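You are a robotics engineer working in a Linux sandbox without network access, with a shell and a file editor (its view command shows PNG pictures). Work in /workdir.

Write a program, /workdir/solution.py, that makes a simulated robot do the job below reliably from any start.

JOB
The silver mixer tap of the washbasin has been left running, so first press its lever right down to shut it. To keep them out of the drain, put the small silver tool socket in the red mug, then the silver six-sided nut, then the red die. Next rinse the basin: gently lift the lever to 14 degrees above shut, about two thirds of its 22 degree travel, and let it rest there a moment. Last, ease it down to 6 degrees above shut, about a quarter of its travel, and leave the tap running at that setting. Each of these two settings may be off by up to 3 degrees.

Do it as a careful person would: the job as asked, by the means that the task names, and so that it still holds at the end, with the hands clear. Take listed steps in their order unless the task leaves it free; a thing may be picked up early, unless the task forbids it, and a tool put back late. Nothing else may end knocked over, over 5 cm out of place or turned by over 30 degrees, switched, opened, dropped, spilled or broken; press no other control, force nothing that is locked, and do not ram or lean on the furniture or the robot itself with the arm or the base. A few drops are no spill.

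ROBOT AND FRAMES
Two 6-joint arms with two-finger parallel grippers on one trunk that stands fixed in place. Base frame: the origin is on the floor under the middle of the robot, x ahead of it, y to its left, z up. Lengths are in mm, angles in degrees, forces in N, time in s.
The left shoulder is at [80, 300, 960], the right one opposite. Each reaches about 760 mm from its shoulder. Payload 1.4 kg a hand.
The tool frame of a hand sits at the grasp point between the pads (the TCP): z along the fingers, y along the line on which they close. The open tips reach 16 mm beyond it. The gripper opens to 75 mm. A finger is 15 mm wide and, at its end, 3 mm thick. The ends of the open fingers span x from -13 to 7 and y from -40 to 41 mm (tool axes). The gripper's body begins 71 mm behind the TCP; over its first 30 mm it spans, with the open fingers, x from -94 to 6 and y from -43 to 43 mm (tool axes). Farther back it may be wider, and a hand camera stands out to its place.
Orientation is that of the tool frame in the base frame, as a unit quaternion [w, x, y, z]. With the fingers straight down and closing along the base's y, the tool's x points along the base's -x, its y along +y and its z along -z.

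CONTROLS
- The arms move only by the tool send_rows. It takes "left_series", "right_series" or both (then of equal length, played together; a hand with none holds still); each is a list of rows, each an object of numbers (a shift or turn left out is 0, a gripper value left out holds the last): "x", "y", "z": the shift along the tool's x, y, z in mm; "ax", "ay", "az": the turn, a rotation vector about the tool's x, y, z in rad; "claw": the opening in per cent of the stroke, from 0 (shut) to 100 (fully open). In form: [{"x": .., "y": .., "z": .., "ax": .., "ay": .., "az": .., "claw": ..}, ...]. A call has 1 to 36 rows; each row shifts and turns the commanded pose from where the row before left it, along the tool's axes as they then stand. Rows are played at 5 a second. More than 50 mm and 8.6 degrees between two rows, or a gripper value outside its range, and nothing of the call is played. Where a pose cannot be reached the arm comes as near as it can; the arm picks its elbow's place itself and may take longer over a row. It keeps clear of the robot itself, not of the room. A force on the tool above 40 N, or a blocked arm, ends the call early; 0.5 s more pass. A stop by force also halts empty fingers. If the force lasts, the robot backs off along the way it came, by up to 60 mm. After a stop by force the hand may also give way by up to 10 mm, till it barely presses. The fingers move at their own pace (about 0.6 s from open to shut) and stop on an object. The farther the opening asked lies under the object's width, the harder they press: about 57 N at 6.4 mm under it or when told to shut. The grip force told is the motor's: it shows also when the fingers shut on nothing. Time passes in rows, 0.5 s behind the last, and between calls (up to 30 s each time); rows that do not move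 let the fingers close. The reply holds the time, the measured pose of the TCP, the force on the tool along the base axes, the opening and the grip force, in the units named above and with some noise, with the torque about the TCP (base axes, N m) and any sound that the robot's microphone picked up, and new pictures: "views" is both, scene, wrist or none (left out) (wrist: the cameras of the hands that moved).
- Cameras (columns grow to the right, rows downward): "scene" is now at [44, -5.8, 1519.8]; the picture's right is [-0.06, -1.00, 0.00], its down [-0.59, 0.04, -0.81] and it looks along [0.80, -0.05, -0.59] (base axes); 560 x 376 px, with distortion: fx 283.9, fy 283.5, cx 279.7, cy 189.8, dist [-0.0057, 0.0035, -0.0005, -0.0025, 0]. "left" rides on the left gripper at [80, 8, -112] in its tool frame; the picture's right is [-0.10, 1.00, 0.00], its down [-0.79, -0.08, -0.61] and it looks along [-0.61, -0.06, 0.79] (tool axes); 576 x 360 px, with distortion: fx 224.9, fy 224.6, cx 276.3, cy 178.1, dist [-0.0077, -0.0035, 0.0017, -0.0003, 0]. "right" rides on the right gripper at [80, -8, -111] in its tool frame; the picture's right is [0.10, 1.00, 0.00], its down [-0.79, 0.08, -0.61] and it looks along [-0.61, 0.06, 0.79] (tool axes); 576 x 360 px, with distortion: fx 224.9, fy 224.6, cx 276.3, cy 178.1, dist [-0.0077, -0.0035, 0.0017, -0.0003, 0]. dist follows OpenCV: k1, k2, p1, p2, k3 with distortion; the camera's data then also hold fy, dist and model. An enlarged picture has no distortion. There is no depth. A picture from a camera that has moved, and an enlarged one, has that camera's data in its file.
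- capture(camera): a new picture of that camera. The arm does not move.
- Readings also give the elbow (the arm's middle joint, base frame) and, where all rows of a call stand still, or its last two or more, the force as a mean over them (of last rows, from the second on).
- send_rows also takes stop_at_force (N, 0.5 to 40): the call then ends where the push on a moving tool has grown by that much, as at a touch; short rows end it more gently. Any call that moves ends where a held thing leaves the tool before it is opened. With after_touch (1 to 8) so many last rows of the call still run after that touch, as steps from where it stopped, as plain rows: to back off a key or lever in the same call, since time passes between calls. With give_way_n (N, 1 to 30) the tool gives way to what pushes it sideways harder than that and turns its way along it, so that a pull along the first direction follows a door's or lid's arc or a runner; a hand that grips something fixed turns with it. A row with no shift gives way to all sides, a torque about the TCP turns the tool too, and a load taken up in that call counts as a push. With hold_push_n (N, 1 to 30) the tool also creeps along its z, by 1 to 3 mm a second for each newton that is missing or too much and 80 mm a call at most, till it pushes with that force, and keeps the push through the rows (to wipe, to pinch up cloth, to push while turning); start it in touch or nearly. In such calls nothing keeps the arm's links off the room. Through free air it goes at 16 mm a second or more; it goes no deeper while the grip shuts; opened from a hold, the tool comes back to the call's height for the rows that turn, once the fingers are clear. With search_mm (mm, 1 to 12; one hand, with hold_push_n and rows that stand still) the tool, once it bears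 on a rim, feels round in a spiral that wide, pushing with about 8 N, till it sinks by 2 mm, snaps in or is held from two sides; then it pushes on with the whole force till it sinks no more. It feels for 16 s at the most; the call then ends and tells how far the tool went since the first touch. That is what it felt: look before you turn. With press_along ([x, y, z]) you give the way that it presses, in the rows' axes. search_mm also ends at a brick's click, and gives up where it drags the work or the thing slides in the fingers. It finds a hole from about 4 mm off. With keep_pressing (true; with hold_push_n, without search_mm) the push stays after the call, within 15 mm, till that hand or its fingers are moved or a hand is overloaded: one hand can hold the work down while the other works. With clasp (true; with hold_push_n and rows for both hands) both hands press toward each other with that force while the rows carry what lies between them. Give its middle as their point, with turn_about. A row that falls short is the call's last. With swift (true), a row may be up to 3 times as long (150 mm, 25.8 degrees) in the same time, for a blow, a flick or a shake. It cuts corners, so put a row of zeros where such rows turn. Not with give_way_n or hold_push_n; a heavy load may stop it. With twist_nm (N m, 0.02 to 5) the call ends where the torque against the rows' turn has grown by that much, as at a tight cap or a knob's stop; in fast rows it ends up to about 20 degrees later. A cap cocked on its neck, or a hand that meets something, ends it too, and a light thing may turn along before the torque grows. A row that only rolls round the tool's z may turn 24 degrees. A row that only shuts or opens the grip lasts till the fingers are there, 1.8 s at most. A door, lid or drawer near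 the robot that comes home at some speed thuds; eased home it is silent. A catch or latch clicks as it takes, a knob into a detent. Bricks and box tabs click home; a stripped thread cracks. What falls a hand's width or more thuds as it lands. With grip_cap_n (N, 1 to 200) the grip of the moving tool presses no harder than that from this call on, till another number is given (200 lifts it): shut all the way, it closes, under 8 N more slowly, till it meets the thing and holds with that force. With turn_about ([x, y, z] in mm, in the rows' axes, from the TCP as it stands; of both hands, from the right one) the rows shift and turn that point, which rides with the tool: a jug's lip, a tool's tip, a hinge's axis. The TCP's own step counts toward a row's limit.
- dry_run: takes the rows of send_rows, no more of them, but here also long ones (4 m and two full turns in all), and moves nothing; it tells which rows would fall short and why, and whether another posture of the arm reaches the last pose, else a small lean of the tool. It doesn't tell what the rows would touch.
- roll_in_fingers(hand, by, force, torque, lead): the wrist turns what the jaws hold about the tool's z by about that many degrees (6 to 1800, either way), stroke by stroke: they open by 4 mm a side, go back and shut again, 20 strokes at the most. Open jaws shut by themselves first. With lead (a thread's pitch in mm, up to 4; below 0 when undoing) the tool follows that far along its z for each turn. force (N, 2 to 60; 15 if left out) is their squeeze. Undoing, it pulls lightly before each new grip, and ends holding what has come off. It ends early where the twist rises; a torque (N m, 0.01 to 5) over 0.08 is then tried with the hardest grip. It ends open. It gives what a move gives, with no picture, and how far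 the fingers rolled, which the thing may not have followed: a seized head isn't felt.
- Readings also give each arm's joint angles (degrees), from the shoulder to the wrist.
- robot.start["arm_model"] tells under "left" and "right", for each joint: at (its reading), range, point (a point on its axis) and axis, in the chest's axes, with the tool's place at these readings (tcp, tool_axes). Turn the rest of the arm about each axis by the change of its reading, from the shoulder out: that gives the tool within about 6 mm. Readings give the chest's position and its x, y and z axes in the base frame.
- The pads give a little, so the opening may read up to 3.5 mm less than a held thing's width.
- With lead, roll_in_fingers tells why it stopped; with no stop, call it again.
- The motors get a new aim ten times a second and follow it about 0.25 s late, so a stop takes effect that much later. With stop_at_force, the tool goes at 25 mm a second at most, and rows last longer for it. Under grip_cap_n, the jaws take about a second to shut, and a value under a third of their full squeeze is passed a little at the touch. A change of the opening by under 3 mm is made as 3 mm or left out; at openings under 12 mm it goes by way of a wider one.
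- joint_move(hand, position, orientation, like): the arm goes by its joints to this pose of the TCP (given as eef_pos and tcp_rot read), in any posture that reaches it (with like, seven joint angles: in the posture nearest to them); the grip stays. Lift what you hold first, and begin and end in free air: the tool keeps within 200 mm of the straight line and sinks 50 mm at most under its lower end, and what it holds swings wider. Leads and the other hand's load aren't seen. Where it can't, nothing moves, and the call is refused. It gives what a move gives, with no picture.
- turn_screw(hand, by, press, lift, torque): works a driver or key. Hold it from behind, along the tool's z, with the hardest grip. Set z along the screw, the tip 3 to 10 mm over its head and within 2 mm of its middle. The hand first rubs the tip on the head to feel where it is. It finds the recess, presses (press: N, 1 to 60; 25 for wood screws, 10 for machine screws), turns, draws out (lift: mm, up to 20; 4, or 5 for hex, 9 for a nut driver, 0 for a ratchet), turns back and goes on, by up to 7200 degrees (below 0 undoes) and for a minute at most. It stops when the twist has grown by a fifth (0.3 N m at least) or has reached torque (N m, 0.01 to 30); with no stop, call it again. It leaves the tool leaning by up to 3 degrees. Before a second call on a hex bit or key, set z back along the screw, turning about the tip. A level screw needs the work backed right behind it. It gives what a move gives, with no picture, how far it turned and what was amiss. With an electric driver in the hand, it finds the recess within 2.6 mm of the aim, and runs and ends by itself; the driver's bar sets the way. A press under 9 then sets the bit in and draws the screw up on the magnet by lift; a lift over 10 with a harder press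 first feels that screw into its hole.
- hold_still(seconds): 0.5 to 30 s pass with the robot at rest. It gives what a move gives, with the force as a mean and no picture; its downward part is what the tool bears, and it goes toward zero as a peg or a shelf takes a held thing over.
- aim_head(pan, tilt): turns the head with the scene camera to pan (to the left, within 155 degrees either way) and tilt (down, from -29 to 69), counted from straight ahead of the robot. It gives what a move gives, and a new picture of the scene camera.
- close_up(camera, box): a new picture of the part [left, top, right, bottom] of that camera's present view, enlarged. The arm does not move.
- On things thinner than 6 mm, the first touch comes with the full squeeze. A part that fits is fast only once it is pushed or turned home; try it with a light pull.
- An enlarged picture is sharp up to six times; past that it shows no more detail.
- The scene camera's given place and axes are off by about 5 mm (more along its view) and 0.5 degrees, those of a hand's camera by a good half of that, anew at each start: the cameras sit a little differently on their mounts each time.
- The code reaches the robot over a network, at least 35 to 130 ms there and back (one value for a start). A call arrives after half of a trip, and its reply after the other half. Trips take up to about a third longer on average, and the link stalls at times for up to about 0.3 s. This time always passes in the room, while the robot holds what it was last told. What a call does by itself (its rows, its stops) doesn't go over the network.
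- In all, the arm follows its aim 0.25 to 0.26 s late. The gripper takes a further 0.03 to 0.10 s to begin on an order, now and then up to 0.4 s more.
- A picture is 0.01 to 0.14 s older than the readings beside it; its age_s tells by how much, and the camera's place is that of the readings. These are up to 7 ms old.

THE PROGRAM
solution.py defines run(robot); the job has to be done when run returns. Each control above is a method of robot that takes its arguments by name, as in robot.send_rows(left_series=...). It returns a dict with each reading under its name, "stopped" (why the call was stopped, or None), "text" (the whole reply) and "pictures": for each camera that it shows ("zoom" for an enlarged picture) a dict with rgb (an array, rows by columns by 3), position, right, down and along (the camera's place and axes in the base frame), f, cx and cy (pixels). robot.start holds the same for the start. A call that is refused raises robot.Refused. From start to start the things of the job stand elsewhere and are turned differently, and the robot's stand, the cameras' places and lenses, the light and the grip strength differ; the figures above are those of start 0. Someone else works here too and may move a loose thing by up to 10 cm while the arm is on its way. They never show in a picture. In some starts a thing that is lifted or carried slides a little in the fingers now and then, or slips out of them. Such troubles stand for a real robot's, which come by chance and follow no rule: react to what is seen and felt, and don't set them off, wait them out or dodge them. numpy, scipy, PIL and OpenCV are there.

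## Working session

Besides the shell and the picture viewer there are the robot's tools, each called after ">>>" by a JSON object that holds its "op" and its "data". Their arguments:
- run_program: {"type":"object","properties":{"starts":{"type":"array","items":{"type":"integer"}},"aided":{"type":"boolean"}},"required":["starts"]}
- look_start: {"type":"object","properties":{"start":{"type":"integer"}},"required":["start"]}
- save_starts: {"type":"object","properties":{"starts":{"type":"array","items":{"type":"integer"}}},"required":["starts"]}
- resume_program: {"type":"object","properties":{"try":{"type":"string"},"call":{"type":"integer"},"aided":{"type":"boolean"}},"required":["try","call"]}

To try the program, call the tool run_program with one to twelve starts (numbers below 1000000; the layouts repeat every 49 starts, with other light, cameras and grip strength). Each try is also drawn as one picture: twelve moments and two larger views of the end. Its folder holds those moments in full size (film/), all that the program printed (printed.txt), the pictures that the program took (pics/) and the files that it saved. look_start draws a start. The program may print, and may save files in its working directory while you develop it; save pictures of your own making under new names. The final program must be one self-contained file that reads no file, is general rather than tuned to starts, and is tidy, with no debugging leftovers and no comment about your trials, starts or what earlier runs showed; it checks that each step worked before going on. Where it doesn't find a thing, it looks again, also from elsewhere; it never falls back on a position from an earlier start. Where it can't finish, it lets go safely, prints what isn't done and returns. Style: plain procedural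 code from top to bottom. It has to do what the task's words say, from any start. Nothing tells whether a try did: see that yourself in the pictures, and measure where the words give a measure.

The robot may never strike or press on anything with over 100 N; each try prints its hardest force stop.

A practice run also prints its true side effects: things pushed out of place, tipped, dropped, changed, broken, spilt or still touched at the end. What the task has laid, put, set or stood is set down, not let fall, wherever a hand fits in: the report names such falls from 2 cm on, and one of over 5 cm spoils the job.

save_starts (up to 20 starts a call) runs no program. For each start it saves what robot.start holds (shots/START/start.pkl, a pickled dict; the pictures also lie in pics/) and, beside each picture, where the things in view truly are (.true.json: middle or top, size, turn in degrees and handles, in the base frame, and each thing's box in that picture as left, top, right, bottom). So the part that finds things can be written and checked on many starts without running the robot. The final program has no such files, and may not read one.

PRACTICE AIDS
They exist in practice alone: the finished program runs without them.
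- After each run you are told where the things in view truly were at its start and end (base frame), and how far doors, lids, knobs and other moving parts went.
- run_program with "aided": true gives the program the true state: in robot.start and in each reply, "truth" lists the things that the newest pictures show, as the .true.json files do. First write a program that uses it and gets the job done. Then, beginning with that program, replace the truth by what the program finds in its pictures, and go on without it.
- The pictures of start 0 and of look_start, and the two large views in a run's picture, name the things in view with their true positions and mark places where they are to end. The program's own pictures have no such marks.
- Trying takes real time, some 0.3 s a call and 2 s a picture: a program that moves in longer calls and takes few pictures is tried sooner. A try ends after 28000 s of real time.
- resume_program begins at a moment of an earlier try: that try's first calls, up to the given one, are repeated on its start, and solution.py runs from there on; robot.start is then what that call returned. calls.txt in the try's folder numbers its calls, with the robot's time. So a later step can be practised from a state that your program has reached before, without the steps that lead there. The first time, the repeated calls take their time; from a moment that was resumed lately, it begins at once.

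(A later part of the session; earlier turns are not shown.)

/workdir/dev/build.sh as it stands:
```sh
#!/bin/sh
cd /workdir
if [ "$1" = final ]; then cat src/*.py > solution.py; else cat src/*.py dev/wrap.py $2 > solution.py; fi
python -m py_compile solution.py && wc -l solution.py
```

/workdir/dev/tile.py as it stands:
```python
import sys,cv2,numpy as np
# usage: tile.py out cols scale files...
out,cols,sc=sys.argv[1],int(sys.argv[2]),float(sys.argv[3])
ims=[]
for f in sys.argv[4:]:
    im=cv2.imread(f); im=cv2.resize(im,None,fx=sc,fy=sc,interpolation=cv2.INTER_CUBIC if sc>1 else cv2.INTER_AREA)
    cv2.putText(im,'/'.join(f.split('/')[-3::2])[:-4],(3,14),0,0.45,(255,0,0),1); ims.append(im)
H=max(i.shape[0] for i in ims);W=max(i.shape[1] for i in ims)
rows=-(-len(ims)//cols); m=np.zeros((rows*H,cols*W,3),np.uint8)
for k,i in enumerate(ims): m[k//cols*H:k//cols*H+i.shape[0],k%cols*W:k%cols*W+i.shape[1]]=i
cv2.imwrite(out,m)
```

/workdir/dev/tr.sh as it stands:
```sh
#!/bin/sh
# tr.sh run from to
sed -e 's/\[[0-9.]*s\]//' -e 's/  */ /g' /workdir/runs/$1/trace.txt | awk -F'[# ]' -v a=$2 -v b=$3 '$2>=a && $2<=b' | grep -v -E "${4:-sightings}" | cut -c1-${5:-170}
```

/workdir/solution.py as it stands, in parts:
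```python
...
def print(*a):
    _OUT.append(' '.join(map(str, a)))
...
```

>>> {"op": "run_program", "data": {"starts": [147,149,150,152,158,161,163,168,172,176,185,186], "aided": true}}

```text
start 147: the program ran to its end; ended at 226 s after 200 calls; force stops 0; side effects: none; picture: runs/033_start147/film.png
truly, at the start (base frame, mm): tap lever middle [859.0, -200.0, 1001.0], turned to 20.0 degrees (shut 0.0, open 22.0); socket middle [499.0, 25.0, 863.0], turned -17.0 degrees; mug middle [540.0, 151.0, 898.0], turned 91.0 degrees; nut middle [514.0, -100.0, 854.0], turned -92.0 degrees; dice middle [507.0, 61.0, 858.0], turned 157.0 degrees
truly, at the end (base frame, mm): tap lever middle [856.0, -200.0, 998.0], turned to 6.9 degrees (shut 0.0, open 22.0); socket middle [524.0, 146.0, 864.0], turned 155.0 degrees; mug middle [540.0, 151.0, 898.0], turned 91.0 degrees; dice middle [533.0, 120.0, 864.0], turned 118.0 degrees; guest towel middle [523.0, -672.0, 1114.0], its own corners [[451.0, -684.0, 987.0], [610.0, -686.0, 993.0], [590.0, -659.0, 991.0], [431.0, -663.0, 1000.0]], 7% lying open
truly, parts that move: tap lever turns from 0 (shut) to 22 (open) degrees: 20 at the start, -0 to 20 on the way, 6.9 at the end; soap dispenser pump slides from 0 (shut) to 13 (open) mm: -0 at the start, -0 to -0 on the way, -0 at the end; left vanity unit door turns from 0 (shut) to 108 (open) degrees: 0 at the start, 0 to 0 on the way, 0 at the end
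The job is done.

start 149: the program ran to its end; ended at 361 s after 249 calls; force stops 0; side effects: socket on the floor; picture: runs/033_start149/film.png
truly, at the start (base frame, mm): tap lever middle [719.0, -479.0, 1001.0], turned to 20.0 degrees (shut 0.0, open 22.0); socket middle [482.0, -213.0, 863.0], turned -26.0 degrees; mug middle [700.0, -5.0, 898.0], turned 51.0 degrees; nut middle [593.0, -90.0, 854.0], turned -129.0 degrees; dice middle [618.0, -59.0, 858.0], turned -129.0 degrees; plug middle [670.0, -568.0, 863.0], turned -129.0 degrees; right vanity unit door middle [327.0, -417.0, 461.0], turned to 0.0 degrees (shut 0.0, open 108.0)
truly, at the end (base frame, mm): tap lever middle [716.0, -477.0, 997.0], turned to 6.1 degrees (shut 0.0, open 22.0); mug middle [700.0, -5.0, 898.0], turned 51.0 degrees; nut middle [696.0, -32.0, 860.0], turned 90.0 degrees; dice middle [702.0, -12.0, 864.0], turned -157.0 degrees; guest towel middle [161.0, -627.0, 1113.0], its own corners [[93.0, -586.0, 990.0], [220.0, -684.0, 992.0], [228.0, -663.0, 992.0], [96.0, -569.0, 996.0]], 7% lying open; soap dispenser pump middle [544.0, -725.0, 1008.0], slid to -0.0 (shut 0.0, open 13.0); soap dispenser middle [536.0, -730.0, 918.0], turned -149.0 degrees
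truly, parts that move: tap lever turns from 0 (shut) to 22 (open) degrees: 20 at the start, -0 to 20 on the way, 6.1 at the end; right vanity unit door turns from 0 (shut) to 108 (open) degrees: 0 at the start, 0 to 0 on the way, 0 at the end; soap dispenser pump slides from 0 (shut) to 13 (open) mm: -0 at the start, -0 to -0 on the way, -0 at the end; left vanity unit door turns from 0 (shut) to 108 (open) degrees: 0 at the start, 0 to 0 on the way, 0 at the end
#59 !! stopped in row 7 (right hand): the held thing left the tool; the commanded pose is now the measured one []
#60 !! None ['heard: thud, thud']
#60 t79 put_in_mug ==> False [0.0s]
#94 t152 hover_over ==> False [0.2s]
#125 t220 stow ==> False [15.2s]
Not done: put the socket in the mug

start 150: the program ran to its end; ended at 233 s after 197 calls; force stops 0; side effects: none; picture: runs/033_start150/film.png
truly, at the start (base frame, mm): tap lever middle [611.0, -566.0, 1001.0], turned to 20.0 degrees (shut 0.0, open 22.0); socket middle [408.0, -269.0, 863.0], turned -132.0 degrees; mug middle [615.0, -90.0, 898.0], turned 48.0 degrees; nut middle [504.0, -171.0, 854.0], turned -132.0 degrees; dice middle [537.0, -134.0, 858.0], turned -91.0 degrees; plug middle [557.0, -651.0, 863.0], turned -132.0 degrees
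truly, at the end (base frame, mm): tap lever middle [608.0, -563.0, 998.0], turned to 7.0 degrees (shut 0.0, open 22.0); mug middle [616.0, -90.0, 898.0], turned 48.0 degrees; guest towel middle [43.0, -683.0, 1114.0], its own corners [[-18.0, -643.0, 987.0], [97.0, -752.0, 993.0], [101.0, -719.0, 991.0], [-18.0, -614.0, 1000.0]], 7% lying open; soap dispenser pump middle [424.0, -802.0, 1008.0], slid to -0.0 (shut 0.0, open 13.0); soap dispenser middle [415.0, -806.0, 918.0], turned -152.0 degrees; plug middle [557.0, -651.0, 863.0], turned -132.0 degrees
truly, parts that move: tap lever turns from 0 (shut) to 22 (open) degrees: 20 at the start, -0 to 20 on the way, 7 at the end; soap dispenser pump slides from 0 (shut) to 13 (open) mm: -0 at the start, -0 to -0 on the way, -0 at the end; left vanity unit door turns from 0 (shut) to 108 (open) degrees: 0 at the start, 0 to 0 on the way, 0 at the end
The job is done.

start 152: the program ran to its end; ended at 226 s after 207 calls; force stops 0; side effects: none; picture: runs/033_start152/film.png
truly, at the start (base frame, mm): tap lever middle [813.0, -132.0, 1001.0], turned to 20.0 degrees (shut 0.0, open 22.0); socket middle [461.0, 28.0, 863.0], turned 71.0 degrees; mug middle [505.0, 230.0, 898.0], turned 89.0 degrees; nut middle [474.0, 111.0, 854.0], turned 165.0 degrees; dice middle [478.0, 145.0, 858.0], turned 30.0 degrees; guest towel middle [461.0, -593.0, 1114.0], its own corners [[389.0, -602.0, 987.0], [548.0, -610.0, 993.0], [528.0, -582.0, 991.0], [370.0, -581.0, 1000.0]], 7% lying open; right vanity unit door middle [465.0, -325.0, 461.0], turned to 0.0 degrees (shut 0.0, open 108.0); plug middle [828.0, -232.0, 863.0], turned -91.0 degrees; soap dispenser middle [823.0, -442.0, 918.0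], turned -111.0 degrees
truly, at the end (base frame, mm): tap lever middle [809.0, -132.0, 998.0], turned to 6.7 degrees (shut 0.0, open 22.0); socket middle [505.0, 206.0, 864.0], turned 43.0 degrees; mug middle [504.0, 230.0, 898.0], turned 89.0 degrees; guest towel middle [461.0, -593.0, 1114.0], its own corners [[389.0, -602.0, 987.0], [548.0, -610.0, 993.0], [528.0, -582.0, 991.0], [370.0, -581.0, 1000.0]], 7% lying open
truly, parts that move: tap lever turns from 0 (shut) to 22 (open) degrees: 20 at the start, -0 to 20 on the way, 6.7 at the end; right vanity unit door turns from 0 (shut) to 108 (open) degrees: 0 at the start, 0 to 0 on the way, 0 at the end; soap dispenser pump slides from 0 (shut) to 13 (open) mm: -0 at the start, -0 to -0 on the way, -0 at the end; left vanity unit door turns from 0 (shut) to 108 (open) degrees: 0 at the start, 0 to 0 on the way, 0 at the end
The job is done.

start 158: the program ran to its end; ended at 212 s after 194 calls; force stops 0; side effects: none; picture: runs/033_start158/film.png
truly, at the start (base frame, mm): tap lever middle [854.0, -246.0, 1001.0], turned to 20.0 degrees (shut 0.0, open 22.0); socket middle [513.0, -179.0, 863.0], turned -55.0 degrees; mug middle [563.0, 129.0, 898.0], turned 87.0 degrees; nut middle [511.0, 3.0, 854.0], turned 81.0 degrees; dice middle [509.0, -41.0, 858.0], turned -58.0 degrees
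truly, at the end (base frame, mm): tap lever middle [850.0, -246.0, 997.0], turned to 6.1 degrees (shut 0.0, open 22.0); mug middle [563.0, 129.0, 898.0], turned 87.0 degrees; nut middle [577.0, 126.0, 864.0], turned 24.0 degrees; dice middle [573.0, 109.0, 864.0], turned -17.0 degrees; guest towel middle [481.0, -690.0, 1114.0], its own corners [[408.0, -697.0, 987.0], [567.0, -711.0, 993.0], [549.0, -683.0, 991.0], [391.0, -674.0, 1000.0]], 7% lying open
truly, parts that move: tap lever turns from 0 (shut) to 22 (open) degrees: 20 at the start, -0 to 20 on the way, 6.1 at the end; soap dispenser pump slides from 0 (shut) to 13 (open) mm: -0 at the start, -0 to -0 on the way, -0 at the end; left vanity unit door turns from 0 (shut) to 108 (open) degrees: 0 at the start, 0 to 0 on the way, 0 at the end
The job is done.

start 161: the program ran to its end; ended at 217 s after 190 calls; force stops 0; side effects: none; picture: runs/033_start161/film.png
truly, at the start (base frame, mm): tap lever middle [841.0, -109.0, 1001.0], turned to 20.0 degrees (shut 0.0, open 22.0); socket middle [483.0, -52.0, 863.0], turned 180.0 degrees; mug middle [491.0, 212.0, 898.0], turned 97.0 degrees; nut middle [470.0, 51.0, 854.0], turned -48.0 degrees; dice middle [475.0, 128.0, 858.0], turned 67.0 degrees; guest towel middle [550.0, -609.0, 1114.0], its own corners [[479.0, -628.0, 987.0], [637.0, -615.0, 993.0], [615.0, -590.0, 991.0], [458.0, -609.0, 1000.0]], 7% lying open; toothbrush middle [806.0, 233.0, 948.0], turned 125.0 degrees; plastic cup middle [818.0, 211.0, 900.0], turned -83.0 degrees; right vanity unit door middle [520.0, -343.0, 461.0], turned to 0.0 degrees (shut 0.0, open 108.0); toothbrush middle [831.0, 189.0, 948.0], turned -59.0 degrees
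truly, at the end (base frame, mm): tap lever middle [838.0, -109.0, 998.0], turned to 7.4 degrees (shut 0.0, open 22.0); socket middle [490.0, 190.0, 864.0], turned -105.0 degrees; mug middle [491.0, 212.0, 898.0], turned 96.0 degrees; nut middle [498.0, 205.0, 860.0], turned -17.0 degrees; dice middle [513.0, 183.0, 864.0], turned 29.0 degrees; guest towel middle [550.0, -609.0, 1114.0], its own corners [[479.0, -628.0, 987.0], [637.0, -615.0, 993.0], [615.0, -590.0, 991.0], [458.0, -609.0, 1000.0]], 7% lying open
truly, parts that move: tap lever turns from 0 (shut) to 22 (open) degrees: 20 at the start, -0 to 20 on the way, 7.4 at the end; right vanity unit door turns from 0 (shut) to 108 (open) degrees: 0 at the start, 0 to 0 on the way, 0 at the end; soap dispenser pump slides from 0 (shut) to 13 (open) mm: -0 at the start, -0 to -0 on the way, -0 at the end; left vanity unit door turns from 0 (shut) to 108 (open) degrees: 0 at the start, 0 to 0 on the way, 0 at the end
The job is done.

start 163: the program ran to its end; ended at 219 s after 198 calls; force stops 0; side effects: none; picture: runs/033_start163/film.png
truly, at the start (base frame, mm): tap lever middle [609.0, -595.0, 1001.0], turned to 20.0 degrees (shut 0.0, open 22.0); socket middle [445.0, -245.0, 863.0], turned -102.0 degrees; mug middle [594.0, -121.0, 898.0], turned 51.0 degrees; nut middle [479.0, -199.0, 854.0], turned 151.0 degrees; dice middle [512.0, -174.0, 858.0], turned -129.0 degrees; plastic cup middle [822.0, -356.0, 900.0], turned -129.0 degrees; toothbrush middle [815.0, -380.0, 948.0], turned -105.0 degrees; toothbrush middle [829.0, -332.0, 948.0], turned 79.0 degrees; left vanity unit door middle [465.0, -225.0, 461.0], turned to 0.0 degrees (shut 0.0, open 108.0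)
truly, at the end (base frame, mm): tap lever middle [607.0, -593.0, 998.0], turned to 7.2 degrees (shut 0.0, open 22.0); mug middle [595.0, -121.0, 898.0], turned 51.0 degrees; guest towel middle [47.0, -736.0, 1114.0], its own corners [[-16.0, -699.0, 987.0], [104.0, -803.0, 993.0], [106.0, -770.0, 991.0], [-17.0, -670.0, 1000.0]], 7% lying open; soap dispenser pump middle [432.0, -839.0, 1008.0], slid to -0.0 (shut 0.0, open 13.0); plug middle [559.0, -684.0, 863.0], turned -129.0 degrees; soap dispenser middle [424.0, -844.0, 918.0], turned -149.0 degrees
truly, parts that move: tap lever turns from 0 (shut) to 22 (open) degrees: 20 at the start, -0 to 20 on the way, 7.2 at the end; left vanity unit door turns from 0 (shut) to 108 (open) degrees: 0 at the start, 0 to 0 on the way, 0 at the end; soap dispenser pump slides from 0 (shut) to 13 (open) mm: -0 at the start, -0 to -0 on the way, -0 at the end
The job is done.

start 168: the program ran to its end; ended at 213 s after 191 calls; force stops 0; side effects: none; picture: runs/033_start168/film.png
truly, at the start (base frame, mm): tap lever middle [810.0, -253.0, 1001.0], turned to 20.0 degrees (shut 0.0, open 22.0); socket middle [467.0, -85.0, 863.0], turned -114.0 degrees; mug middle [522.0, 125.0, 898.0], turned 86.0 degrees; nut middle [471.0, 0.0, 854.0], turned -57.0 degrees; dice middle [471.0, -33.0, 858.0], turned 89.0 degrees; plug middle [820.0, -354.0, 863.0], turned -94.0 degrees; right vanity unit door middle [452.0, -427.0, 461.0], turned to 0.0 degrees (shut 0.0, open 108.0)
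truly, at the end (base frame, mm): tap lever middle [807.0, -253.0, 998.0], turned to 7.1 degrees (shut 0.0, open 22.0); mug middle [521.0, 125.0, 898.0], turned 86.0 degrees; nut middle [506.0, 107.0, 860.0], turned 136.0 degrees; guest towel middle [434.0, -694.0, 1114.0], its own corners [[361.0, -699.0, 987.0], [519.0, -715.0, 993.0], [501.0, -687.0, 991.0], [343.0, -677.0, 1000.0]], 7% lying open
truly, parts that move: tap lever turns from 0 (shut) to 22 (open) degrees: 20 at the start, -0 to 20 on the way, 7.1 at the end; right vanity unit door turns from 0 (shut) to 108 (open) degrees: 0 at the start, 0 to 0 on the way, 0 at the end; soap dispenser pump slides from 0 (shut) to 13 (open) mm: -0 at the start, -0 to -0 on the way, -0 at the end; left vanity unit door turns from 0 (shut) to 108 (open) degrees: 0 at the start, 0 to 0 on the way, 0 at the end
The job is done.

start 172: the program ran to its end; ended at 226 s after 191 calls; force stops 0; side effects: none; picture: runs/033_start172/film.png
truly, at the start (base frame, mm): tap lever middle [855.0, -184.0, 1001.0], turned to 20.0 degrees (shut 0.0, open 22.0); socket middle [507.0, 12.0, 863.0], turned 10.0 degrees; mug middle [545.0, 176.0, 898.0], turned 90.0 degrees; nut middle [515.0, 43.0, 854.0], turned -90.0 degrees; dice middle [504.0, 74.0, 858.0], turned 176.0 degrees; guest towel middle [505.0, -647.0, 1114.0], its own corners [[433.0, -656.0, 987.0], [592.0, -663.0, 993.0], [572.0, -636.0, 991.0], [414.0, -635.0, 1000.0]], 7% lying open; right vanity unit door middle [508.0, -379.0, 461.0], turned to 0.0 degrees (shut 0.0, open 108.0)
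truly, at the end (base frame, mm): tap lever middle [852.0, -184.0, 998.0], turned to 6.9 degrees (shut 0.0, open 22.0); socket middle [539.0, 163.0, 864.0], turned -73.0 degrees; mug middle [545.0, 176.0, 898.0], turned 90.0 degrees; nut middle [546.0, 144.0, 860.0], turned -54.0 degrees; dice middle [530.0, 143.0, 869.0], turned -163.0 degrees; guest towel middle [505.0, -647.0, 1114.0], its own corners [[433.0, -656.0, 987.0], [592.0, -663.0, 993.0], [572.0, -636.0, 991.0], [414.0, -635.0, 1000.0]], 7% lying open
truly, parts that move: tap lever turns from 0 (shut) to 22 (open) degrees: 20 at the start, -0 to 20 on the way, 6.9 at the end; right vanity unit door turns from 0 (shut) to 108 (open) degrees: 0 at the start, 0 to 0 on the way, 0 at the end; soap dispenser pump slides from 0 (shut) to 13 (open) mm: -0 at the start, -0 to -0 on the way, -0 at the end; left vanity unit door turns from 0 (shut) to 108 (open) degrees: 0 at the start, 0 to 0 on the way, 0 at the end
The job is done.

start 176: the program ran to its end; ended at 228 s after 196 calls; force stops 0; side effects: none; picture: runs/033_start176/film.png
truly, at the start (base frame, mm): tap lever middle [848.0, -299.0, 1001.0], turned to 20.0 degrees (shut 0.0, open 22.0); socket middle [524.0, -79.0, 863.0], turned -95.0 degrees; mug middle [569.0, 86.0, 898.0], turned 85.0 degrees; nut middle [527.0, -44.0, 854.0], turned -95.0 degrees; dice middle [521.0, -10.0, 858.0], turned 12.0 degrees
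truly, at the end (base frame, mm): tap lever middle [845.0, -298.0, 998.0], turned to 7.1 degrees (shut 0.0, open 22.0); socket middle [578.0, 55.0, 864.0], turned -4.0 degrees; mug middle [569.0, 86.0, 898.0], turned 85.0 degrees; nut middle [586.0, 79.0, 860.0], turned 88.0 degrees; dice middle [548.0, 72.0, 864.0], turned -164.0 degrees; guest towel middle [462.0, -731.0, 1114.0], its own corners [[389.0, -735.0, 987.0], [546.0, -754.0, 993.0], [529.0, -725.0, 991.0], [372.0, -712.0, 1000.0]], 7% lying open
truly, parts that move: tap lever turns from 0 (shut) to 22 (open) degrees: 20 at the start, -0 to 20 on the way, 7.1 at the end; soap dispenser pump slides from 0 (shut) to 13 (open) mm: -0 at the start, -0 to -0 on the way, -0 at the end; left vanity unit door turns from 0 (shut) to 108 (open) degrees: 0 at the start, 0 to 0 on the way, 0 at the end
The job is done.

start 185: the program ran to its end; ended at 217 s after 194 calls; force stops 0; side effects: none; picture: runs/033_start185/film.png
truly, at the start (base frame, mm): tap lever middle [848.0, -197.0, 1001.0], turned to 20.0 degrees (shut 0.0, open 22.0); socket middle [495.0, -30.0, 863.0], turned -120.0 degrees; mug middle [524.0, 150.0, 898.0], turned 92.0 degrees; nut middle [499.0, 16.0, 854.0], turned -88.0 degrees; dice middle [501.0, 65.0, 858.0], turned 166.0 degrees
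truly, at the end (base frame, mm): tap lever middle [845.0, -197.0, 997.0], turned to 6.2 degrees (shut 0.0, open 22.0); socket middle [531.0, 146.0, 864.0], turned 50.0 degrees; mug middle [524.0, 150.0, 898.0], turned 92.0 degrees; nut middle [521.0, 111.0, 864.0], turned 44.0 degrees; dice middle [525.0, 151.0, 880.0], turned 80.0 degrees; guest towel middle [518.0, -673.0, 1114.0], its own corners [[446.0, -686.0, 987.0], [605.0, -686.0, 993.0], [585.0, -660.0, 991.0], [426.0, -666.0, 1000.0]], 7% lying open
truly, parts that move: tap lever turns from 0 (shut) to 22 (open) degrees: 20 at the start, -0 to 20 on the way, 6.2 at the end; soap dispenser pump slides from 0 (shut) to 13 (open) mm: -0 at the start, -0 to -0 on the way, -0 at the end; left vanity unit door turns from 0 (shut) to 108 (open) degrees: 0 at the start, 0 to 0 on the way, 0 at the end
The job is done.

start 186: the program ran to its end; ended at 219 s after 191 calls; force stops 0; side effects: none; picture: runs/033_start186/film.png
truly, at the start (base frame, mm): tap lever middle [833.0, -112.0, 1001.0], turned to 20.0 degrees (shut 0.0, open 22.0); socket middle [461.0, 28.0, 863.0], turned -77.0 degrees; mug middle [491.0, 218.0, 898.0], turned 95.0 degrees; nut middle [473.0, 82.0, 854.0], turned -85.0 degrees; dice middle [454.0, 124.0, 858.0], turned -41.0 degrees; guest towel middle [528.0, -605.0, 1114.0], its own corners [[457.0, -621.0, 987.0], [615.0, -613.0, 993.0], [594.0, -587.0, 991.0], [436.0, -602.0, 1000.0]], 7% lying open; right vanity unit door middle [506.0, -338.0, 461.0], turned to 0.0 degrees (shut 0.0, open 108.0)
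truly, at the end (base frame, mm): tap lever middle [829.0, -112.0, 998.0], turned to 6.9 degrees (shut 0.0, open 22.0); socket middle [507.0, 215.0, 864.0], turned 52.0 degrees; mug middle [491.0, 218.0, 898.0], turned 95.0 degrees; nut middle [493.0, 199.0, 860.0], turned -69.0 degrees; dice middle [472.0, 207.0, 864.0], turned 34.0 degrees; guest towel middle [528.0, -605.0, 1114.0], its own corners [[457.0, -621.0, 987.0], [615.0, -613.0, 993.0], [594.0, -587.0, 991.0], [436.0, -602.0, 1000.0]], 7% lying open
truly, parts that move: tap lever turns from 0 (shut) to 22 (open) degrees: 20 at the start, -0 to 20 on the way, 6.9 at the end; right vanity unit door turns from 0 (shut) to 108 (open) degrees: 0 at the start, 0 to 0 on the way, 0 at the end; soap dispenser pump slides from 0 (shut) to 13 (open) mm: -0 at the start, -0 to -0 on the way, -0 at the end; left vanity unit door turns from 0 (shut) to 108 (open) degrees: 0 at the start, 0 to 0 on the way, 0 at the end
The job is done.
```

```bash
cd /workdir && dev/tr.sh 033_start149 44 62 sightings 190; dev/tr.sh 033_start149 62 126 'go ' 190 | head -24; python dev/sum.py 033 | grep -v G/rel | cut -c1-150 | grep -v moved; cd runs/033_start149; python ../../dev/tile.py ../../dev/t.png 2 0.9 $(ls dbg_05*.jpg | tail -3) dbg_094.jpg
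```

```text
#44 t58 go right [ 551.5 -387.6 1014. ] err [ 0.6 -0.1 -0.9] lean 0 q4 134 F [4.3, -1.6, -0.6] 
#45 t61 go right [ 245.2 -523.1 1010. ] err [1. 0.3 0. ] lean 0 q4 143 F [2.5, -0.9, 1.2] 
#46 t61 tap_from_head [ 736.4 -486. 984.5 0. 0.1 141.8 2.4] true [730.0, -488.0, 985.0] -0.0 s0.55 
#46 t61 shut_tap ==> True 
#48 t61 survey mug 0.70 [326, -341, 95]/54/0 e49 | socket 0.66 [367, -61, 14]/0/-0 e4 | nut 0.66 [357, -225, 5]/19/-0 e2 | die 0.72 [357, -265, 9]/48/0 e3 
#48 t61 plan_grasp socket right swing 0 tilt 25 lean 0 gap 52 
#49 t66 go right [ 431.5 -222.8 990. ] err [ 1.2 1.9 -2.8] lean 1 q4 92 F [-4.5, -1.0, -2.7] 
#50 t66 thing_from_hand socket [ 4. 3.6 -6.3 -0.9 -1.7 0. -0. ] in tool [ 2. 0.1 142.9] w 34.5 s0.67 
#51 t68 go right [ 486.3 -208.6 990. ] err [ 0.8 -0.3 -1.5] lean 0 q4 75 F [-3.8, -1.6, -1.7] 
#52 t69 go right [ 486.3 -208.6 926.1] err [ 2.2 -0.4 3.1] lean 0 q4 90 F [0.9, -0.1, 1.6] 
#53 t69 thing_from_hand socket [-2.7 -0.3 0.9 0.9 -0.5 0. -0. ] in tool [33.3 -1.9 56.4] w 34.5 s0.66 
#54 t71 go right [ 479.6 -212.5 900.2] err [ 1. 0.1 -0.9] lean 0 q4 96 F [4.9, 1.6, 0.2] 
#55 t71 thing_from_hand socket [-2.2 -1.8 1.2 0.8 -0.3 0. -0. ] in tool [12.6 -1.6 32.8] w 34.5 s0.61 
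#56 t73 go right [ 480.1 -214. 870.4] err [ 0.3 -0.5 -2.7] lean 0 q4 100 F [0.3, 0.0, 1.4] 
#57 t73 thing_from_hand socket [-2.5 -2.4 0.6 0.9 -0.1 -0.1 -0. ] in tool [-0.7 0.1 4.9] w 34.5 s0.70 
#58 t75 grip right 0 -> 15.4 59.3 N at [ 480.2 -213.9 867.2] 
#58 t75 pick_up ==> True 
#59 !! stopped in row 7 (right hand): the held thing left the tool; the commanded pose is now the measured one []
#59 t77 go right [ 480.2 -213.9 928.6] err [-0.3 -0.1 -1.8] lean 0 q4 91 F [0.0, 0.3, -2.8] 
#60 !! None ['heard: thud, thud']
#60 t79 go right [ 479.9 -214. 990. ] err [-0.2 0.8 -1.3] lean 0 q4 77 F [-0.4, 0.2, -2.4] 
#60 t79 put_in_mug ==> False 
#61 t80 grip right 34 -> 33.9 0.1 N at [ 479.7 -213.6 992.3] 
#62 t81 go right [ 479.7 -213.6 990. ] err [ 0.4 0.2 -0.9] lean 0 q4 78 F [2.7, 1.1, 2.2] 
#64 t85 sightings mug 0.69@[ 326. -341. 95.]/0 
#64 t85 sightings nut 0.62@[ 357. -225. 5.]/-0 
#64 t85 sightings die 0.71@[ 357. -265. 9.]/0 
#65 t85 sightings nut 0.65@[ 357. -225. 5.]/-0 
#65 t85 sightings die 0.71@[ 357. -265. 9.]/0 
#67 t85 sightings mug 0.64@[ 326. -340. 95.]/0 0.52@[ 324. -339. 96.]/0 
#67 t85 sightings nut 0.66@[ 357. -225. 5.]/-0 
#67 t85 sightings die 0.71@[ 357. -265. 9.]/0 0.48@[ 276. -325. -97.]/0 
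#68 t85 sightings socket 0.44@[239. 367. 9.]/90 
#68 t85 sightings nut 0.34@[359. 388. 9.]/90 0.34@[234. 412. 9.]/90 
#69 t85 sightings nut 0.39@[ -1. -3. -87.]/90 
#70 t85 sightings mug 0.50@[ 325. -339. 96.]/0 
#70 t85 sightings nut 0.66@[ 357. -225. 5.]/-0 
#70 t85 sightings die 0.71@[ 357. -265. 9.]/0 
#71 t85 survey mug 0.69 [326, -341, 95]/54/0 e49 | socket 0.44 [239, 367, 9]/29/90 e974 | nut 0.66 [357, -225, 5]/18/-0 e3 | die 0.71 [357, -265, 9]/48/0 e3 
#92 t148 search_by_hand socket 0.44 [238.5 366.5 9. ] true [ 421.5 -80.6 -836.5] 
#92 t148 plan_grasp socket right swing 77 tilt 25 lean 0 gap 52 
#94 t152 thing_from_hand socket None in tool None w 33.9 s0.27 
#94 t152 hover_over ==> False 
#97 t157 sightings mug 0.69@[ 326. -341. 95.]/0 
#97 t157 sightings nut 0.62@[ 357. -225. 5.]/-0 
#97 t157 sightings die 0.72@[ 357. -265. 9.]/0 
#98 t157 sightings nut 0.66@[ 357. -225. 5.]/-0 
#98 t157 sightings die 0.72@[ 357. -265. 9.]/0 
033_start147 angle err [-0.7,0.6] hold [12.7] end 6.9 min tap score 0.42 calls 201 The job is done.
033_start149 angle err [-1.4,0.9] hold [13.2] end 6.1 min tap score 0.46 calls 250 Not done: put the socket in the mug
033_start150 angle err [-0.7,2.4] hold [14.2] end 7.0 min tap score 0.42 calls 198 The job is done.
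033_start152 angle err [-1.1,1.1] hold [12.5] end 6.7 min tap score 0.48 calls 208 The job is done.
033_start158 angle err [-0.7,2.8] hold [13.1] end 6.1 min tap score 0.49 calls 195 The job is done.
033_start161 angle err [-0.5,1.0] hold [14.0] end 7.4 min tap score 0.46 calls 191 The job is done.
033_start163 angle err [-0.6,0.8] hold [14.4] end 7.2 min tap score 0.47 calls 199 The job is done.
033_start168 angle err [-0.5,0.8] hold [14.0] end 7.1 min tap score 0.45 calls 192 The job is done.
033_start172 angle err [-0.6,0.7] hold [13.0] end 6.9 min tap score 0.44 calls 192 The job is done.
033_start176 angle err [-0.4,1.7] hold [13.1] end 7.1 min tap score 0.39 calls 197 The job is done.
033_start185 angle err [-0.5,0.5] hold [15.6] end 6.2 min tap score 0.46 calls 195 The job is done.
033_start186 angle err [-1.0,1.1] hold [15.0] end 6.9 min tap score 0.45 calls 192 The job is done.
```

View /workdir/dev/t.png

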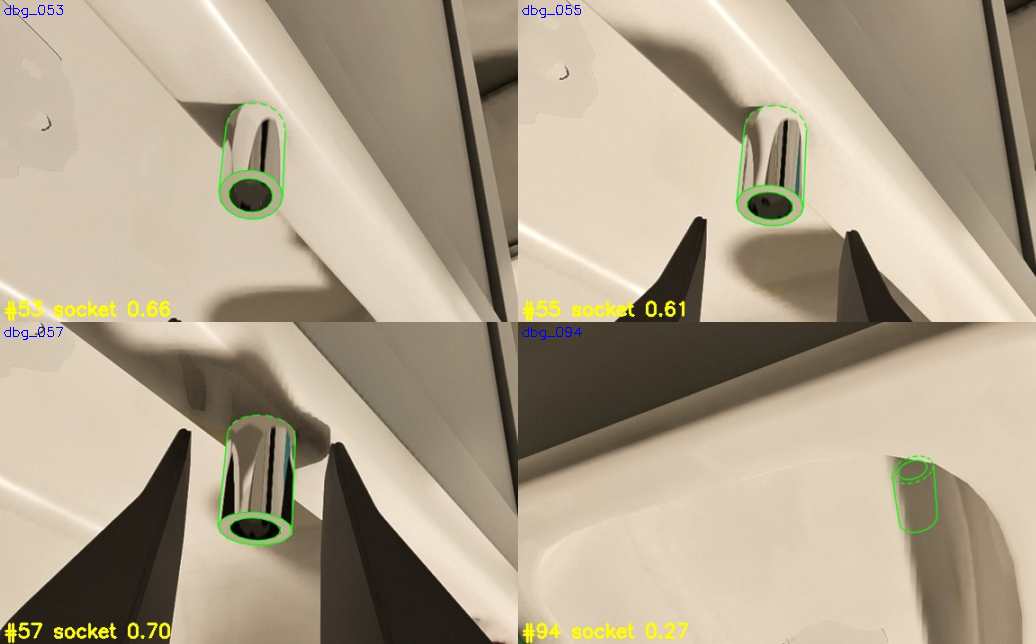

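```bash
cd /workdir && dev/build.sh final && awk 'length>120 {print FILENAME": "FNR": "length}' solution.py; python -m pyflakes solution.py 2>&1 | head; grep -nE "open\(|pickle|truth|imwrite|start [0-9]|print" solution.py; python - <<'E'
import cv2,numpy as np,ast,re
im=np.zeros((360,576,3),np.uint8)
for c in ([1e5,-1e5],[-1e7,50.],[3e8,3e8],[-500.,-500.],[900.,900.]): print(cv2.getRectSubPix(im,(9,9),c).shape,end=' ')
s=open('/workdir/solution.py').read(); t=ast.parse(s)
names=[n.name for n in t.body if isinstance(n,ast.FunctionDef)]+[x.id for n in t.body if isinstance(n,ast.Assign) for x in ast.walk(n.targets[0]) if isinstance(x,ast.Name)]
print('\nunused:',[n for n in names if len(re.findall(r'\b'+n+r'\b',s))<2])
E
rm -f runs/024_*/log.pkl runs/028_*/log.pkl; sed -n '/^def stow/,/^# ----/p' solution.py
```

```text
1227 solution.py
python3.13: No module named pyflakes
1227:    print("Not done: " + "; ".join(undone) if undone else "The job is done.")
(9, 9, 3) (9, 9, 3) (9, 9, 3) (9, 9, 3) (9, 9, 3) 
unused: ['run']
def stow(robot, name, others):
    """Get one thing into the mug and see that it lies nowhere else; others still lie about."""
    room["empty places"], failed, put_in, set_back = [], [], False, 0
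    for _ in range(8):
        scores = survey(robot, ["mug", name] + others)
        if put_in and scores[name] < CLEARLY:
            return True
        for thing in ("mug", name):
            if scores[thing] < CLEARLY:
                scores[thing] = search_by_hand(robot, thing, scores[thing])
        if name not in room or "mug" not in room or set_back == 2:
            return False
        plan, doubtful = plan_grasp(name, failed), put_in or scores[name] < CLEARLY
        # A thing that lies off its place may have been moved, so the head looks once more.
        leeway = 75 if failed or doubtful else 28
        seen = None if plan is None else hover_over(robot, plan[0], name, plan[1], leeway)
        if seen is None and doubtful:
            room["empty places"].append(room[name][:3])
        elif plan is None:
            return False
        if plan is not None:
            hand, R = plan
            if seen is not None and pick_up(robot, hand, name, seen, R):
                put_in = put_in_mug(robot, hand)
                set_back += holding(hand) and not put_in
            else:
                failed.append(plan)
            if now[hand + "_grasp_force"] > 10:
                grip(robot, hand, GRASP_OPENING)
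            lift(robot, hand)
            park(robot, hand)
    return False


# ---------------------------------------------------------------- the job
```

>>> {"op": "run_program", "data": {"starts": [40,41,42,43,44,45,46,47,48,7301]}}

```text
start 40: the program ran to its end; ended at 234 s after 196 calls; force stops 0; side effects: none; picture: runs/034_start40/film.png
truly, at the start (base frame, mm): tap lever middle [852.0, -268.0, 1001.0], turned to 20.0 degrees (shut 0.0, open 22.0); socket middle [511.0, -159.0, 863.0], turned 85.0 degrees; mug middle [553.0, 101.0, 898.0], turned 88.0 degrees; nut middle [515.0, -78.0, 854.0], turned -81.0 degrees; dice middle [511.0, 20.0, 858.0], turned 122.0 degrees
truly, at the end (base frame, mm): tap lever middle [849.0, -268.0, 998.0], turned to 7.0 degrees (shut 0.0, open 22.0); mug middle [553.0, 101.0, 898.0], turned 88.0 degrees; dice middle [572.0, 92.0, 867.0], turned 119.0 degrees; guest towel middle [490.0, -721.0, 1114.0], its own corners [[417.0, -728.0, 987.0], [576.0, -740.0, 993.0], [557.0, -711.0, 991.0], [399.0, -707.0, 1000.0]], 7% lying open
truly, parts that move: tap lever turns from 0 (shut) to 22 (open) degrees: 20 at the start, -0 to 20 on the way, 7 at the end; soap dispenser pump slides from 0 (shut) to 13 (open) mm: -0 at the start, -0 to -0 on the way, -0 at the end; left vanity unit door turns from 0 (shut) to 108 (open) degrees: 0 at the start, 0 to 0 on the way, 0 at the end
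The job is done.

start 41: the program ran to its end; ended at 224 s after 194 calls; force stops 0; side effects: none; picture: runs/034_start41/film.png
truly, at the start (base frame, mm): tap lever middle [840.0, -334.0, 1001.0], turned to 20.0 degrees (shut 0.0, open 22.0); socket middle [522.0, -91.0, 863.0], turned -8.0 degrees; mug middle [571.0, 58.0, 898.0], turned 83.0 degrees; nut middle [509.0, -145.0, 854.0], turned 160.0 degrees; dice middle [519.0, -54.0, 858.0], turned 30.0 degrees
truly, at the end (base frame, mm): tap lever middle [837.0, -334.0, 998.0], turned to 7.0 degrees (shut 0.0, open 22.0); socket middle [560.0, 32.0, 864.0], turned -32.0 degrees; mug middle [572.0, 58.0, 898.0], turned 84.0 degrees; dice middle [564.0, 60.0, 868.0], turned -36.0 degrees; guest towel middle [443.0, -756.0, 1114.0], its own corners [[370.0, -758.0, 987.0], [527.0, -781.0, 993.0], [511.0, -752.0, 991.0], [353.0, -735.0, 1000.0]], 7% lying open
truly, parts that move: tap lever turns from 0 (shut) to 22 (open) degrees: 20 at the start, 0 to 20 on the way, 7 at the end; soap dispenser pump slides from 0 (shut) to 13 (open) mm: -0 at the start, -0 to -0 on the way, -0 at the end; left vanity unit door turns from 0 (shut) to 108 (open) degrees: 0 at the start, 0 to 0 on the way, 0 at the end
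The job is done.

start 42: the program ran to its end; ended at 218 s after 200 calls; force stops 0; side effects: none; picture: runs/034_start42/film.png
truly, at the start (base frame, mm): tap lever middle [821.0, -188.0, 1001.0], turned to 20.0 degrees (shut 0.0, open 22.0); socket middle [459.0, -137.0, 863.0], turned 6.0 degrees; mug middle [496.0, 158.0, 898.0], turned 92.0 degrees; nut middle [455.0, 24.0, 854.0], turned -75.0 degrees; dice middle [469.0, 63.0, 858.0], turned -88.0 degrees; guest towel middle [493.0, -666.0, 1114.0], its own corners [[421.0, -679.0, 987.0], [580.0, -678.0, 993.0], [560.0, -651.0, 991.0], [401.0, -658.0, 1000.0]], 7% lying open; toothbrush middle [812.0, 155.0, 948.0], turned 121.0 degrees; right vanity unit door middle [484.0, -398.0, 461.0], turned to 0.0 degrees (shut 0.0, open 108.0); plug middle [842.0, -287.0, 863.0], turned -88.0 degrees
truly, at the end (base frame, mm): tap lever middle [818.0, -188.0, 997.0], turned to 6.0 degrees (shut 0.0, open 22.0); mug middle [495.0, 158.0, 898.0], turned 92.0 degrees; nut middle [511.0, 124.0, 860.0], turned 124.0 degrees; dice middle [482.0, 153.0, 864.0], turned -58.0 degrees; guest towel middle [493.0, -666.0, 1114.0], its own corners [[421.0, -679.0, 987.0], [580.0, -678.0, 993.0], [560.0, -651.0, 991.0], [401.0, -658.0, 1000.0]], 7% lying open
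truly, parts that move: tap lever turns from 0 (shut) to 22 (open) degrees: 20 at the start, -0 to 20 on the way, 6 at the end; right vanity unit door turns from 0 (shut) to 108 (open) degrees: 0 at the start, 0 to 0 on the way, 0 at the end; soap dispenser pump slides from 0 (shut) to 13 (open) mm: -0 at the start, -0 to -0 on the way, -0 at the end; left vanity unit door turns from 0 (shut) to 108 (open) degrees: 0 at the start, 0 to 0 on the way, 0 at the end
The job is done.

start 43: the program ran to its end; ended at 223 s after 204 calls; force stops 0; side effects: none; picture: runs/034_start43/film.png
truly, at the start (base frame, mm): tap lever middle [848.0, -112.0, 1001.0], turned to 20.0 degrees (shut 0.0, open 22.0); socket middle [492.0, 49.0, 863.0], turned -85.0 degrees; mug middle [508.0, 220.0, 898.0], turned 95.0 degrees; nut middle [473.0, 81.0, 854.0], turned -78.0 degrees; dice middle [486.0, 124.0, 858.0], turned -85.0 degrees; guest towel middle [541.0, -603.0, 1114.0], its own corners [[469.0, -620.0, 987.0], [628.0, -612.0, 993.0], [607.0, -586.0, 991.0], [449.0, -600.0, 1000.0]], 7% lying open; right vanity unit door middle [520.0, -336.0, 461.0], turned to 0.0 degrees (shut 0.0, open 108.0)
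truly, at the end (base frame, mm): tap lever middle [844.0, -112.0, 997.0], turned to 5.7 degrees (shut 0.0, open 22.0); socket middle [497.0, 187.0, 864.0], turned -145.0 degrees; mug middle [507.0, 220.0, 898.0], turned 95.0 degrees; nut middle [523.0, 212.0, 860.0], turned -128.0 degrees; dice middle [495.0, 215.0, 864.0], turned 28.0 degrees; guest towel middle [541.0, -603.0, 1114.0], its own corners [[469.0, -620.0, 987.0], [628.0, -612.0, 993.0], [607.0, -586.0, 991.0], [449.0, -600.0, 1000.0]], 7% lying open
truly, parts that move: tap lever turns from 0 (shut) to 22 (open) degrees: 20 at the start, -0 to 20 on the way, 5.7 at the end; right vanity unit door turns from 0 (shut) to 108 (open) degrees: 0 at the start, 0 to 0 on the way, 0 at the end; soap dispenser pump slides from 0 (shut) to 13 (open) mm: -0 at the start, -0 to -0 on the way, -0 at the end; left vanity unit door turns from 0 (shut) to 108 (open) degrees: 0 at the start, 0 to 0 on the way, 0 at the end
The job is done.

start 44: the program ran to its end; ended at 222 s after 199 calls; force stops 0; side effects: none; picture: runs/034_start44/film.png
truly, at the start (base frame, mm): tap lever middle [818.0, -259.0, 1001.0], turned to 20.0 degrees (shut 0.0, open 22.0); socket middle [494.0, -41.0, 863.0], turned -95.0 degrees; mug middle [538.0, 125.0, 898.0], turned 85.0 degrees; nut middle [479.0, -107.0, 854.0], turned -7.0 degrees; dice middle [495.0, 47.0, 858.0], turned 11.0 degrees; plug middle [826.0, -360.0, 863.0], turned -95.0 degrees; right vanity unit door middle [457.0, -425.0, 461.0], turned to 0.0 degrees (shut 0.0, open 108.0)
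truly, at the end (base frame, mm): tap lever middle [815.0, -258.0, 997.0], turned to 6.2 degrees (shut 0.0, open 22.0); socket middle [530.0, 100.0, 864.0], turned -92.0 degrees; mug middle [537.0, 125.0, 898.0], turned 85.0 degrees; dice middle [531.0, 125.0, 872.0], turned 83.0 degrees; guest towel middle [433.0, -692.0, 1114.0], its own corners [[360.0, -696.0, 987.0], [518.0, -715.0, 993.0], [501.0, -686.0, 991.0], [343.0, -674.0, 1000.0]], 7% lying open
truly, parts that move: tap lever turns from 0 (shut) to 22 (open) degrees: 20 at the start, -0 to 20 on the way, 6.2 at the end; right vanity unit door turns from 0 (shut) to 108 (open) degrees: 0 at the start, 0 to 0 on the way, 0 at the end; soap dispenser pump slides from 0 (shut) to 13 (open) mm: -0 at the start, -0 to -0 on the way, -0 at the end; left vanity unit door turns from 0 (shut) to 108 (open) degrees: 0 at the start, 0 to 0 on the way, 0 at the end
The job is done.

start 45: the program ran to its end; ended at 203 s after 191 calls; force stops 0; side effects: none; picture: runs/034_start45/film.png
truly, at the start (base frame, mm): tap lever middle [816.0, -159.0, 1001.0], turned to 20.0 degrees (shut 0.0, open 22.0); socket middle [473.0, 42.0, 863.0], turned 150.0 degrees; mug middle [533.0, 222.0, 898.0], turned 86.0 degrees; nut middle [493.0, 91.0, 854.0], turned -94.0 degrees; dice middle [496.0, 131.0, 858.0], turned -94.0 degrees; guest towel middle [435.0, -595.0, 1114.0], its own corners [[361.0, -600.0, 987.0], [519.0, -618.0, 993.0], [502.0, -589.0, 991.0], [344.0, -578.0, 1000.0]], 7% lying open; right vanity unit door middle [456.0, -329.0, 461.0], turned to 0.0 degrees (shut 0.0, open 108.0); plug middle [825.0, -260.0, 863.0], turned -94.0 degrees; soap dispenser middle [806.0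, -469.0, 918.0], turned -114.0 degrees
truly, at the end (base frame, mm): tap lever middle [813.0, -159.0, 998.0], turned to 6.5 degrees (shut 0.0, open 22.0); socket middle [522.0, 186.0, 864.0], turned 76.0 degrees; mug middle [533.0, 222.0, 898.0], turned 85.0 degrees; nut middle [528.0, 204.0, 860.0], turned -133.0 degrees; dice middle [546.0, 195.0, 864.0], turned -87.0 degrees; guest towel middle [435.0, -595.0, 1114.0], its own corners [[361.0, -600.0, 987.0], [519.0, -618.0, 993.0], [502.0, -589.0, 991.0], [344.0, -578.0, 1000.0]], 7% lying open
truly, parts that move: tap lever turns from 0 (shut) to 22 (open) degrees: 20 at the start, 0 to 20 on the way, 6.5 at the end; right vanity unit door turns from 0 (shut) to 108 (open) degrees: 0 at the start, 0 to 0 on the way, 0 at the end; soap dispenser pump slides from 0 (shut) to 13 (open) mm: -0 at the start, -0 to -0 on the way, -0 at the end; left vanity unit door turns from 0 (shut) to 108 (open) degrees: 0 at the start, 0 to 0 on the way, 0 at the end
The job is done.

start 46: the program ran to its end; ended at 216 s after 197 calls; force stops 0; side effects: none; picture: runs/034_start46/film.png
truly, at the start (base frame, mm): tap lever middle [856.0, -235.0, 1001.0], turned to 20.0 degrees (shut 0.0, open 22.0); socket middle [512.0, -69.0, 863.0], turned 41.0 degrees; mug middle [559.0, 136.0, 898.0], turned 88.0 degrees; nut middle [511.0, -23.0, 854.0], turned -178.0 degrees; dice middle [513.0, 57.0, 858.0], turned -151.0 degrees
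truly, at the end (base frame, mm): tap lever middle [852.0, -235.0, 998.0], turned to 7.1 degrees (shut 0.0, open 22.0); socket middle [543.0, 121.0, 864.0], turned 7.0 degrees; mug middle [559.0, 137.0, 898.0], turned 88.0 degrees; nut middle [564.0, 116.0, 860.0], turned -142.0 degrees; dice middle [553.0, 99.0, 864.0], turned -154.0 degrees; guest towel middle [490.0, -684.0, 1114.0], its own corners [[417.0, -692.0, 987.0], [575.0, -704.0, 993.0], [557.0, -676.0, 991.0], [399.0, -670.0, 1000.0]], 7% lying open
truly, parts that move: tap lever turns from 0 (shut) to 22 (open) degrees: 20 at the start, -0 to 20 on the way, 7.1 at the end; soap dispenser pump slides from 0 (shut) to 13 (open) mm: -0 at the start, -0 to -0 on the way, -0 at the end; left vanity unit door turns from 0 (shut) to 108 (open) degrees: 0 at the start, 0 to 0 on the way, 0 at the end
The job is done.

start 47: the program ran to its end; ended at 231 s after 197 calls; force stops 0; side effects: none; picture: runs/034_start47/film.png
truly, at the start (base frame, mm): tap lever middle [801.0, -307.0, 1001.0], turned to 20.0 degrees (shut 0.0, open 22.0); socket middle [474.0, -141.0, 863.0], turned 79.0 degrees; mug middle [528.0, 82.0, 898.0], turned 84.0 degrees; nut middle [468.0, -67.0, 854.0], turned 163.0 degrees; dice middle [487.0, 3.0, 858.0], turned -27.0 degrees; plug middle [807.0, -408.0, 863.0], turned -96.0 degrees
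truly, at the end (base frame, mm): tap lever middle [797.0, -307.0, 997.0], turned to 6.1 degrees (shut 0.0, open 22.0); mug middle [528.0, 82.0, 898.0], turned 84.0 degrees; dice middle [530.0, 81.0, 864.0], turned 57.0 degrees; guest towel middle [408.0, -732.0, 1114.0], its own corners [[334.0, -735.0, 987.0], [492.0, -757.0, 993.0], [475.0, -728.0, 991.0], [318.0, -712.0, 1000.0]], 7% lying open
truly, parts that move: tap lever turns from 0 (shut) to 22 (open) degrees: 20 at the start, -0 to 20 on the way, 6.1 at the end; soap dispenser pump slides from 0 (shut) to 13 (open) mm: -0 at the start, -0 to -0 on the way, -0 at the end; left vanity unit door turns from 0 (shut) to 108 (open) degrees: 0 at the start, 0 to 0 on the way, 0 at the end
The job is done.

start 48: the program ran to its end; ended at 239 s after 196 calls; force stops 0; side effects: none; picture: runs/034_start48/film.png
truly, at the start (base frame, mm): tap lever middle [875.0, -227.0, 1001.0], turned to 20.0 degrees (shut 0.0, open 22.0); socket middle [517.0, -135.0, 863.0], turned 130.0 degrees; mug middle [562.0, 130.0, 898.0], turned 90.0 degrees; nut middle [532.0, -4.0, 854.0], turned -90.0 degrees; dice middle [532.0, 36.0, 858.0], turned -90.0 degrees
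truly, at the end (base frame, mm): tap lever middle [872.0, -227.0, 998.0], turned to 7.1 degrees (shut 0.0, open 22.0); mug middle [562.0, 130.0, 898.0], turned 90.0 degrees; nut middle [579.0, 124.0, 864.0], turned 138.0 degrees; dice middle [577.0, 108.0, 864.0], turned 149.0 degrees; guest towel middle [531.0, -693.0, 1114.0], its own corners [[458.0, -704.0, 987.0], [617.0, -709.0, 993.0], [598.0, -681.0, 991.0], [439.0, -683.0, 1000.0]], 7% lying open
truly, parts that move: tap lever turns from 0 (shut) to 22 (open) degrees: 20 at the start, -0 to 20 on the way, 7.1 at the end; soap dispenser pump slides from 0 (shut) to 13 (open) mm: -0 at the start, -0 to -0 on the way, -0 at the end; left vanity unit door turns from 0 (shut) to 108 (open) degrees: 0 at the start, 0 to 0 on the way, 0 at the end
The job is done.

start 7301: the program ran to its end; ended at 230 s after 201 calls; force stops 0; side effects: none; picture: runs/034_start7301/film.png
truly, at the start (base frame, mm): tap lever middle [859.0, -200.0, 1001.0], turned to 20.0 degrees (shut 0.0, open 22.0); socket middle [499.0, 25.0, 863.0], turned -17.0 degrees; mug middle [540.0, 151.0, 898.0], turned 91.0 degrees; nut middle [514.0, -100.0, 854.0], turned -92.0 degrees; dice middle [507.0, 61.0, 858.0], turned 157.0 degrees
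truly, at the end (base frame, mm): tap lever middle [856.0, -200.0, 997.0], turned to 5.5 degrees (shut 0.0, open 22.0); socket middle [519.0, 141.0, 864.0], turned -18.0 degrees; mug middle [540.0, 151.0, 898.0], turned 91.0 degrees; dice middle [538.0, 129.0, 872.0], turned 117.0 degrees; guest towel middle [523.0, -672.0, 1114.0], its own corners [[451.0, -684.0, 987.0], [610.0, -686.0, 993.0], [590.0, -659.0, 991.0], [431.0, -663.0, 1000.0]], 7% lying open
truly, parts that move: tap lever turns from 0 (shut) to 22 (open) degrees: 20 at the start, -0 to 20 on the way, 5.5 at the end; soap dispenser pump slides from 0 (shut) to 13 (open) mm: -0 at the start, -0 to -0 on the way, -0 at the end; left vanity unit door turns from 0 (shut) to 108 (open) degrees: 0 at the start, 0 to 0 on the way, 0 at the end
The job is done.
```

```bash
cd /workdir && cp solution.py dev/final_034.py && for s in 40 41 42 43 44 45 46 47 48 7301; do echo -n "$s: "; grep hold_still runs/034_start$s/calls.txt | cut -c1-80; done; sed -n '128,140p' runs/034_start40/calls.txt | cut -c1-140; ls runs/034_start40/pics | sed -n '100,106p'; cat runs/034_start40/pics/$(ls runs/034_start40/pics | grep json | sed -n 50p) | head -c 700
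```

```text
40: 163 199.5 s hold_still
41: 165 194.4 s hold_still
42: 167 186.1 s hold_still
43: 169 187.7 s hold_still
44: 166 189.0 s hold_still
45: 160 173.0 s hold_still
46: 168 186.5 s hold_still
47: 164 196.7 s hold_still
48: 165 204.0 s hold_still
7301: 170 198.0 s hold_still
128 160.0 s close_up
129 160.3 s close_up
130 160.5 s close_up
131 160.9 s close_up
132 161.1 s close_up
133 161.4 s close_up
134 161.7 s close_up
135 165.4 s send_rows
136 165.6 s close_up
137 168.8 s send_rows
138 168.9 s close_up
139 170.9 s send_rows
140 171.0 s close_up
120_zoom.png
121_zoom.json
121_zoom.png
122_zoom.json
122_zoom.png
123_zoom.json
123_zoom.png
{"position": [37.1, -19.9, 1509.4], "right": [-0.2337, -0.9723, 0.0], "down": [-0.6641, 0.1596, -0.7304], "along": [0.7102, -0.1707, -0.683], "f": 1169.2, "cx": 583.7, "cy": 106.2, "age_s": 0.038}
```

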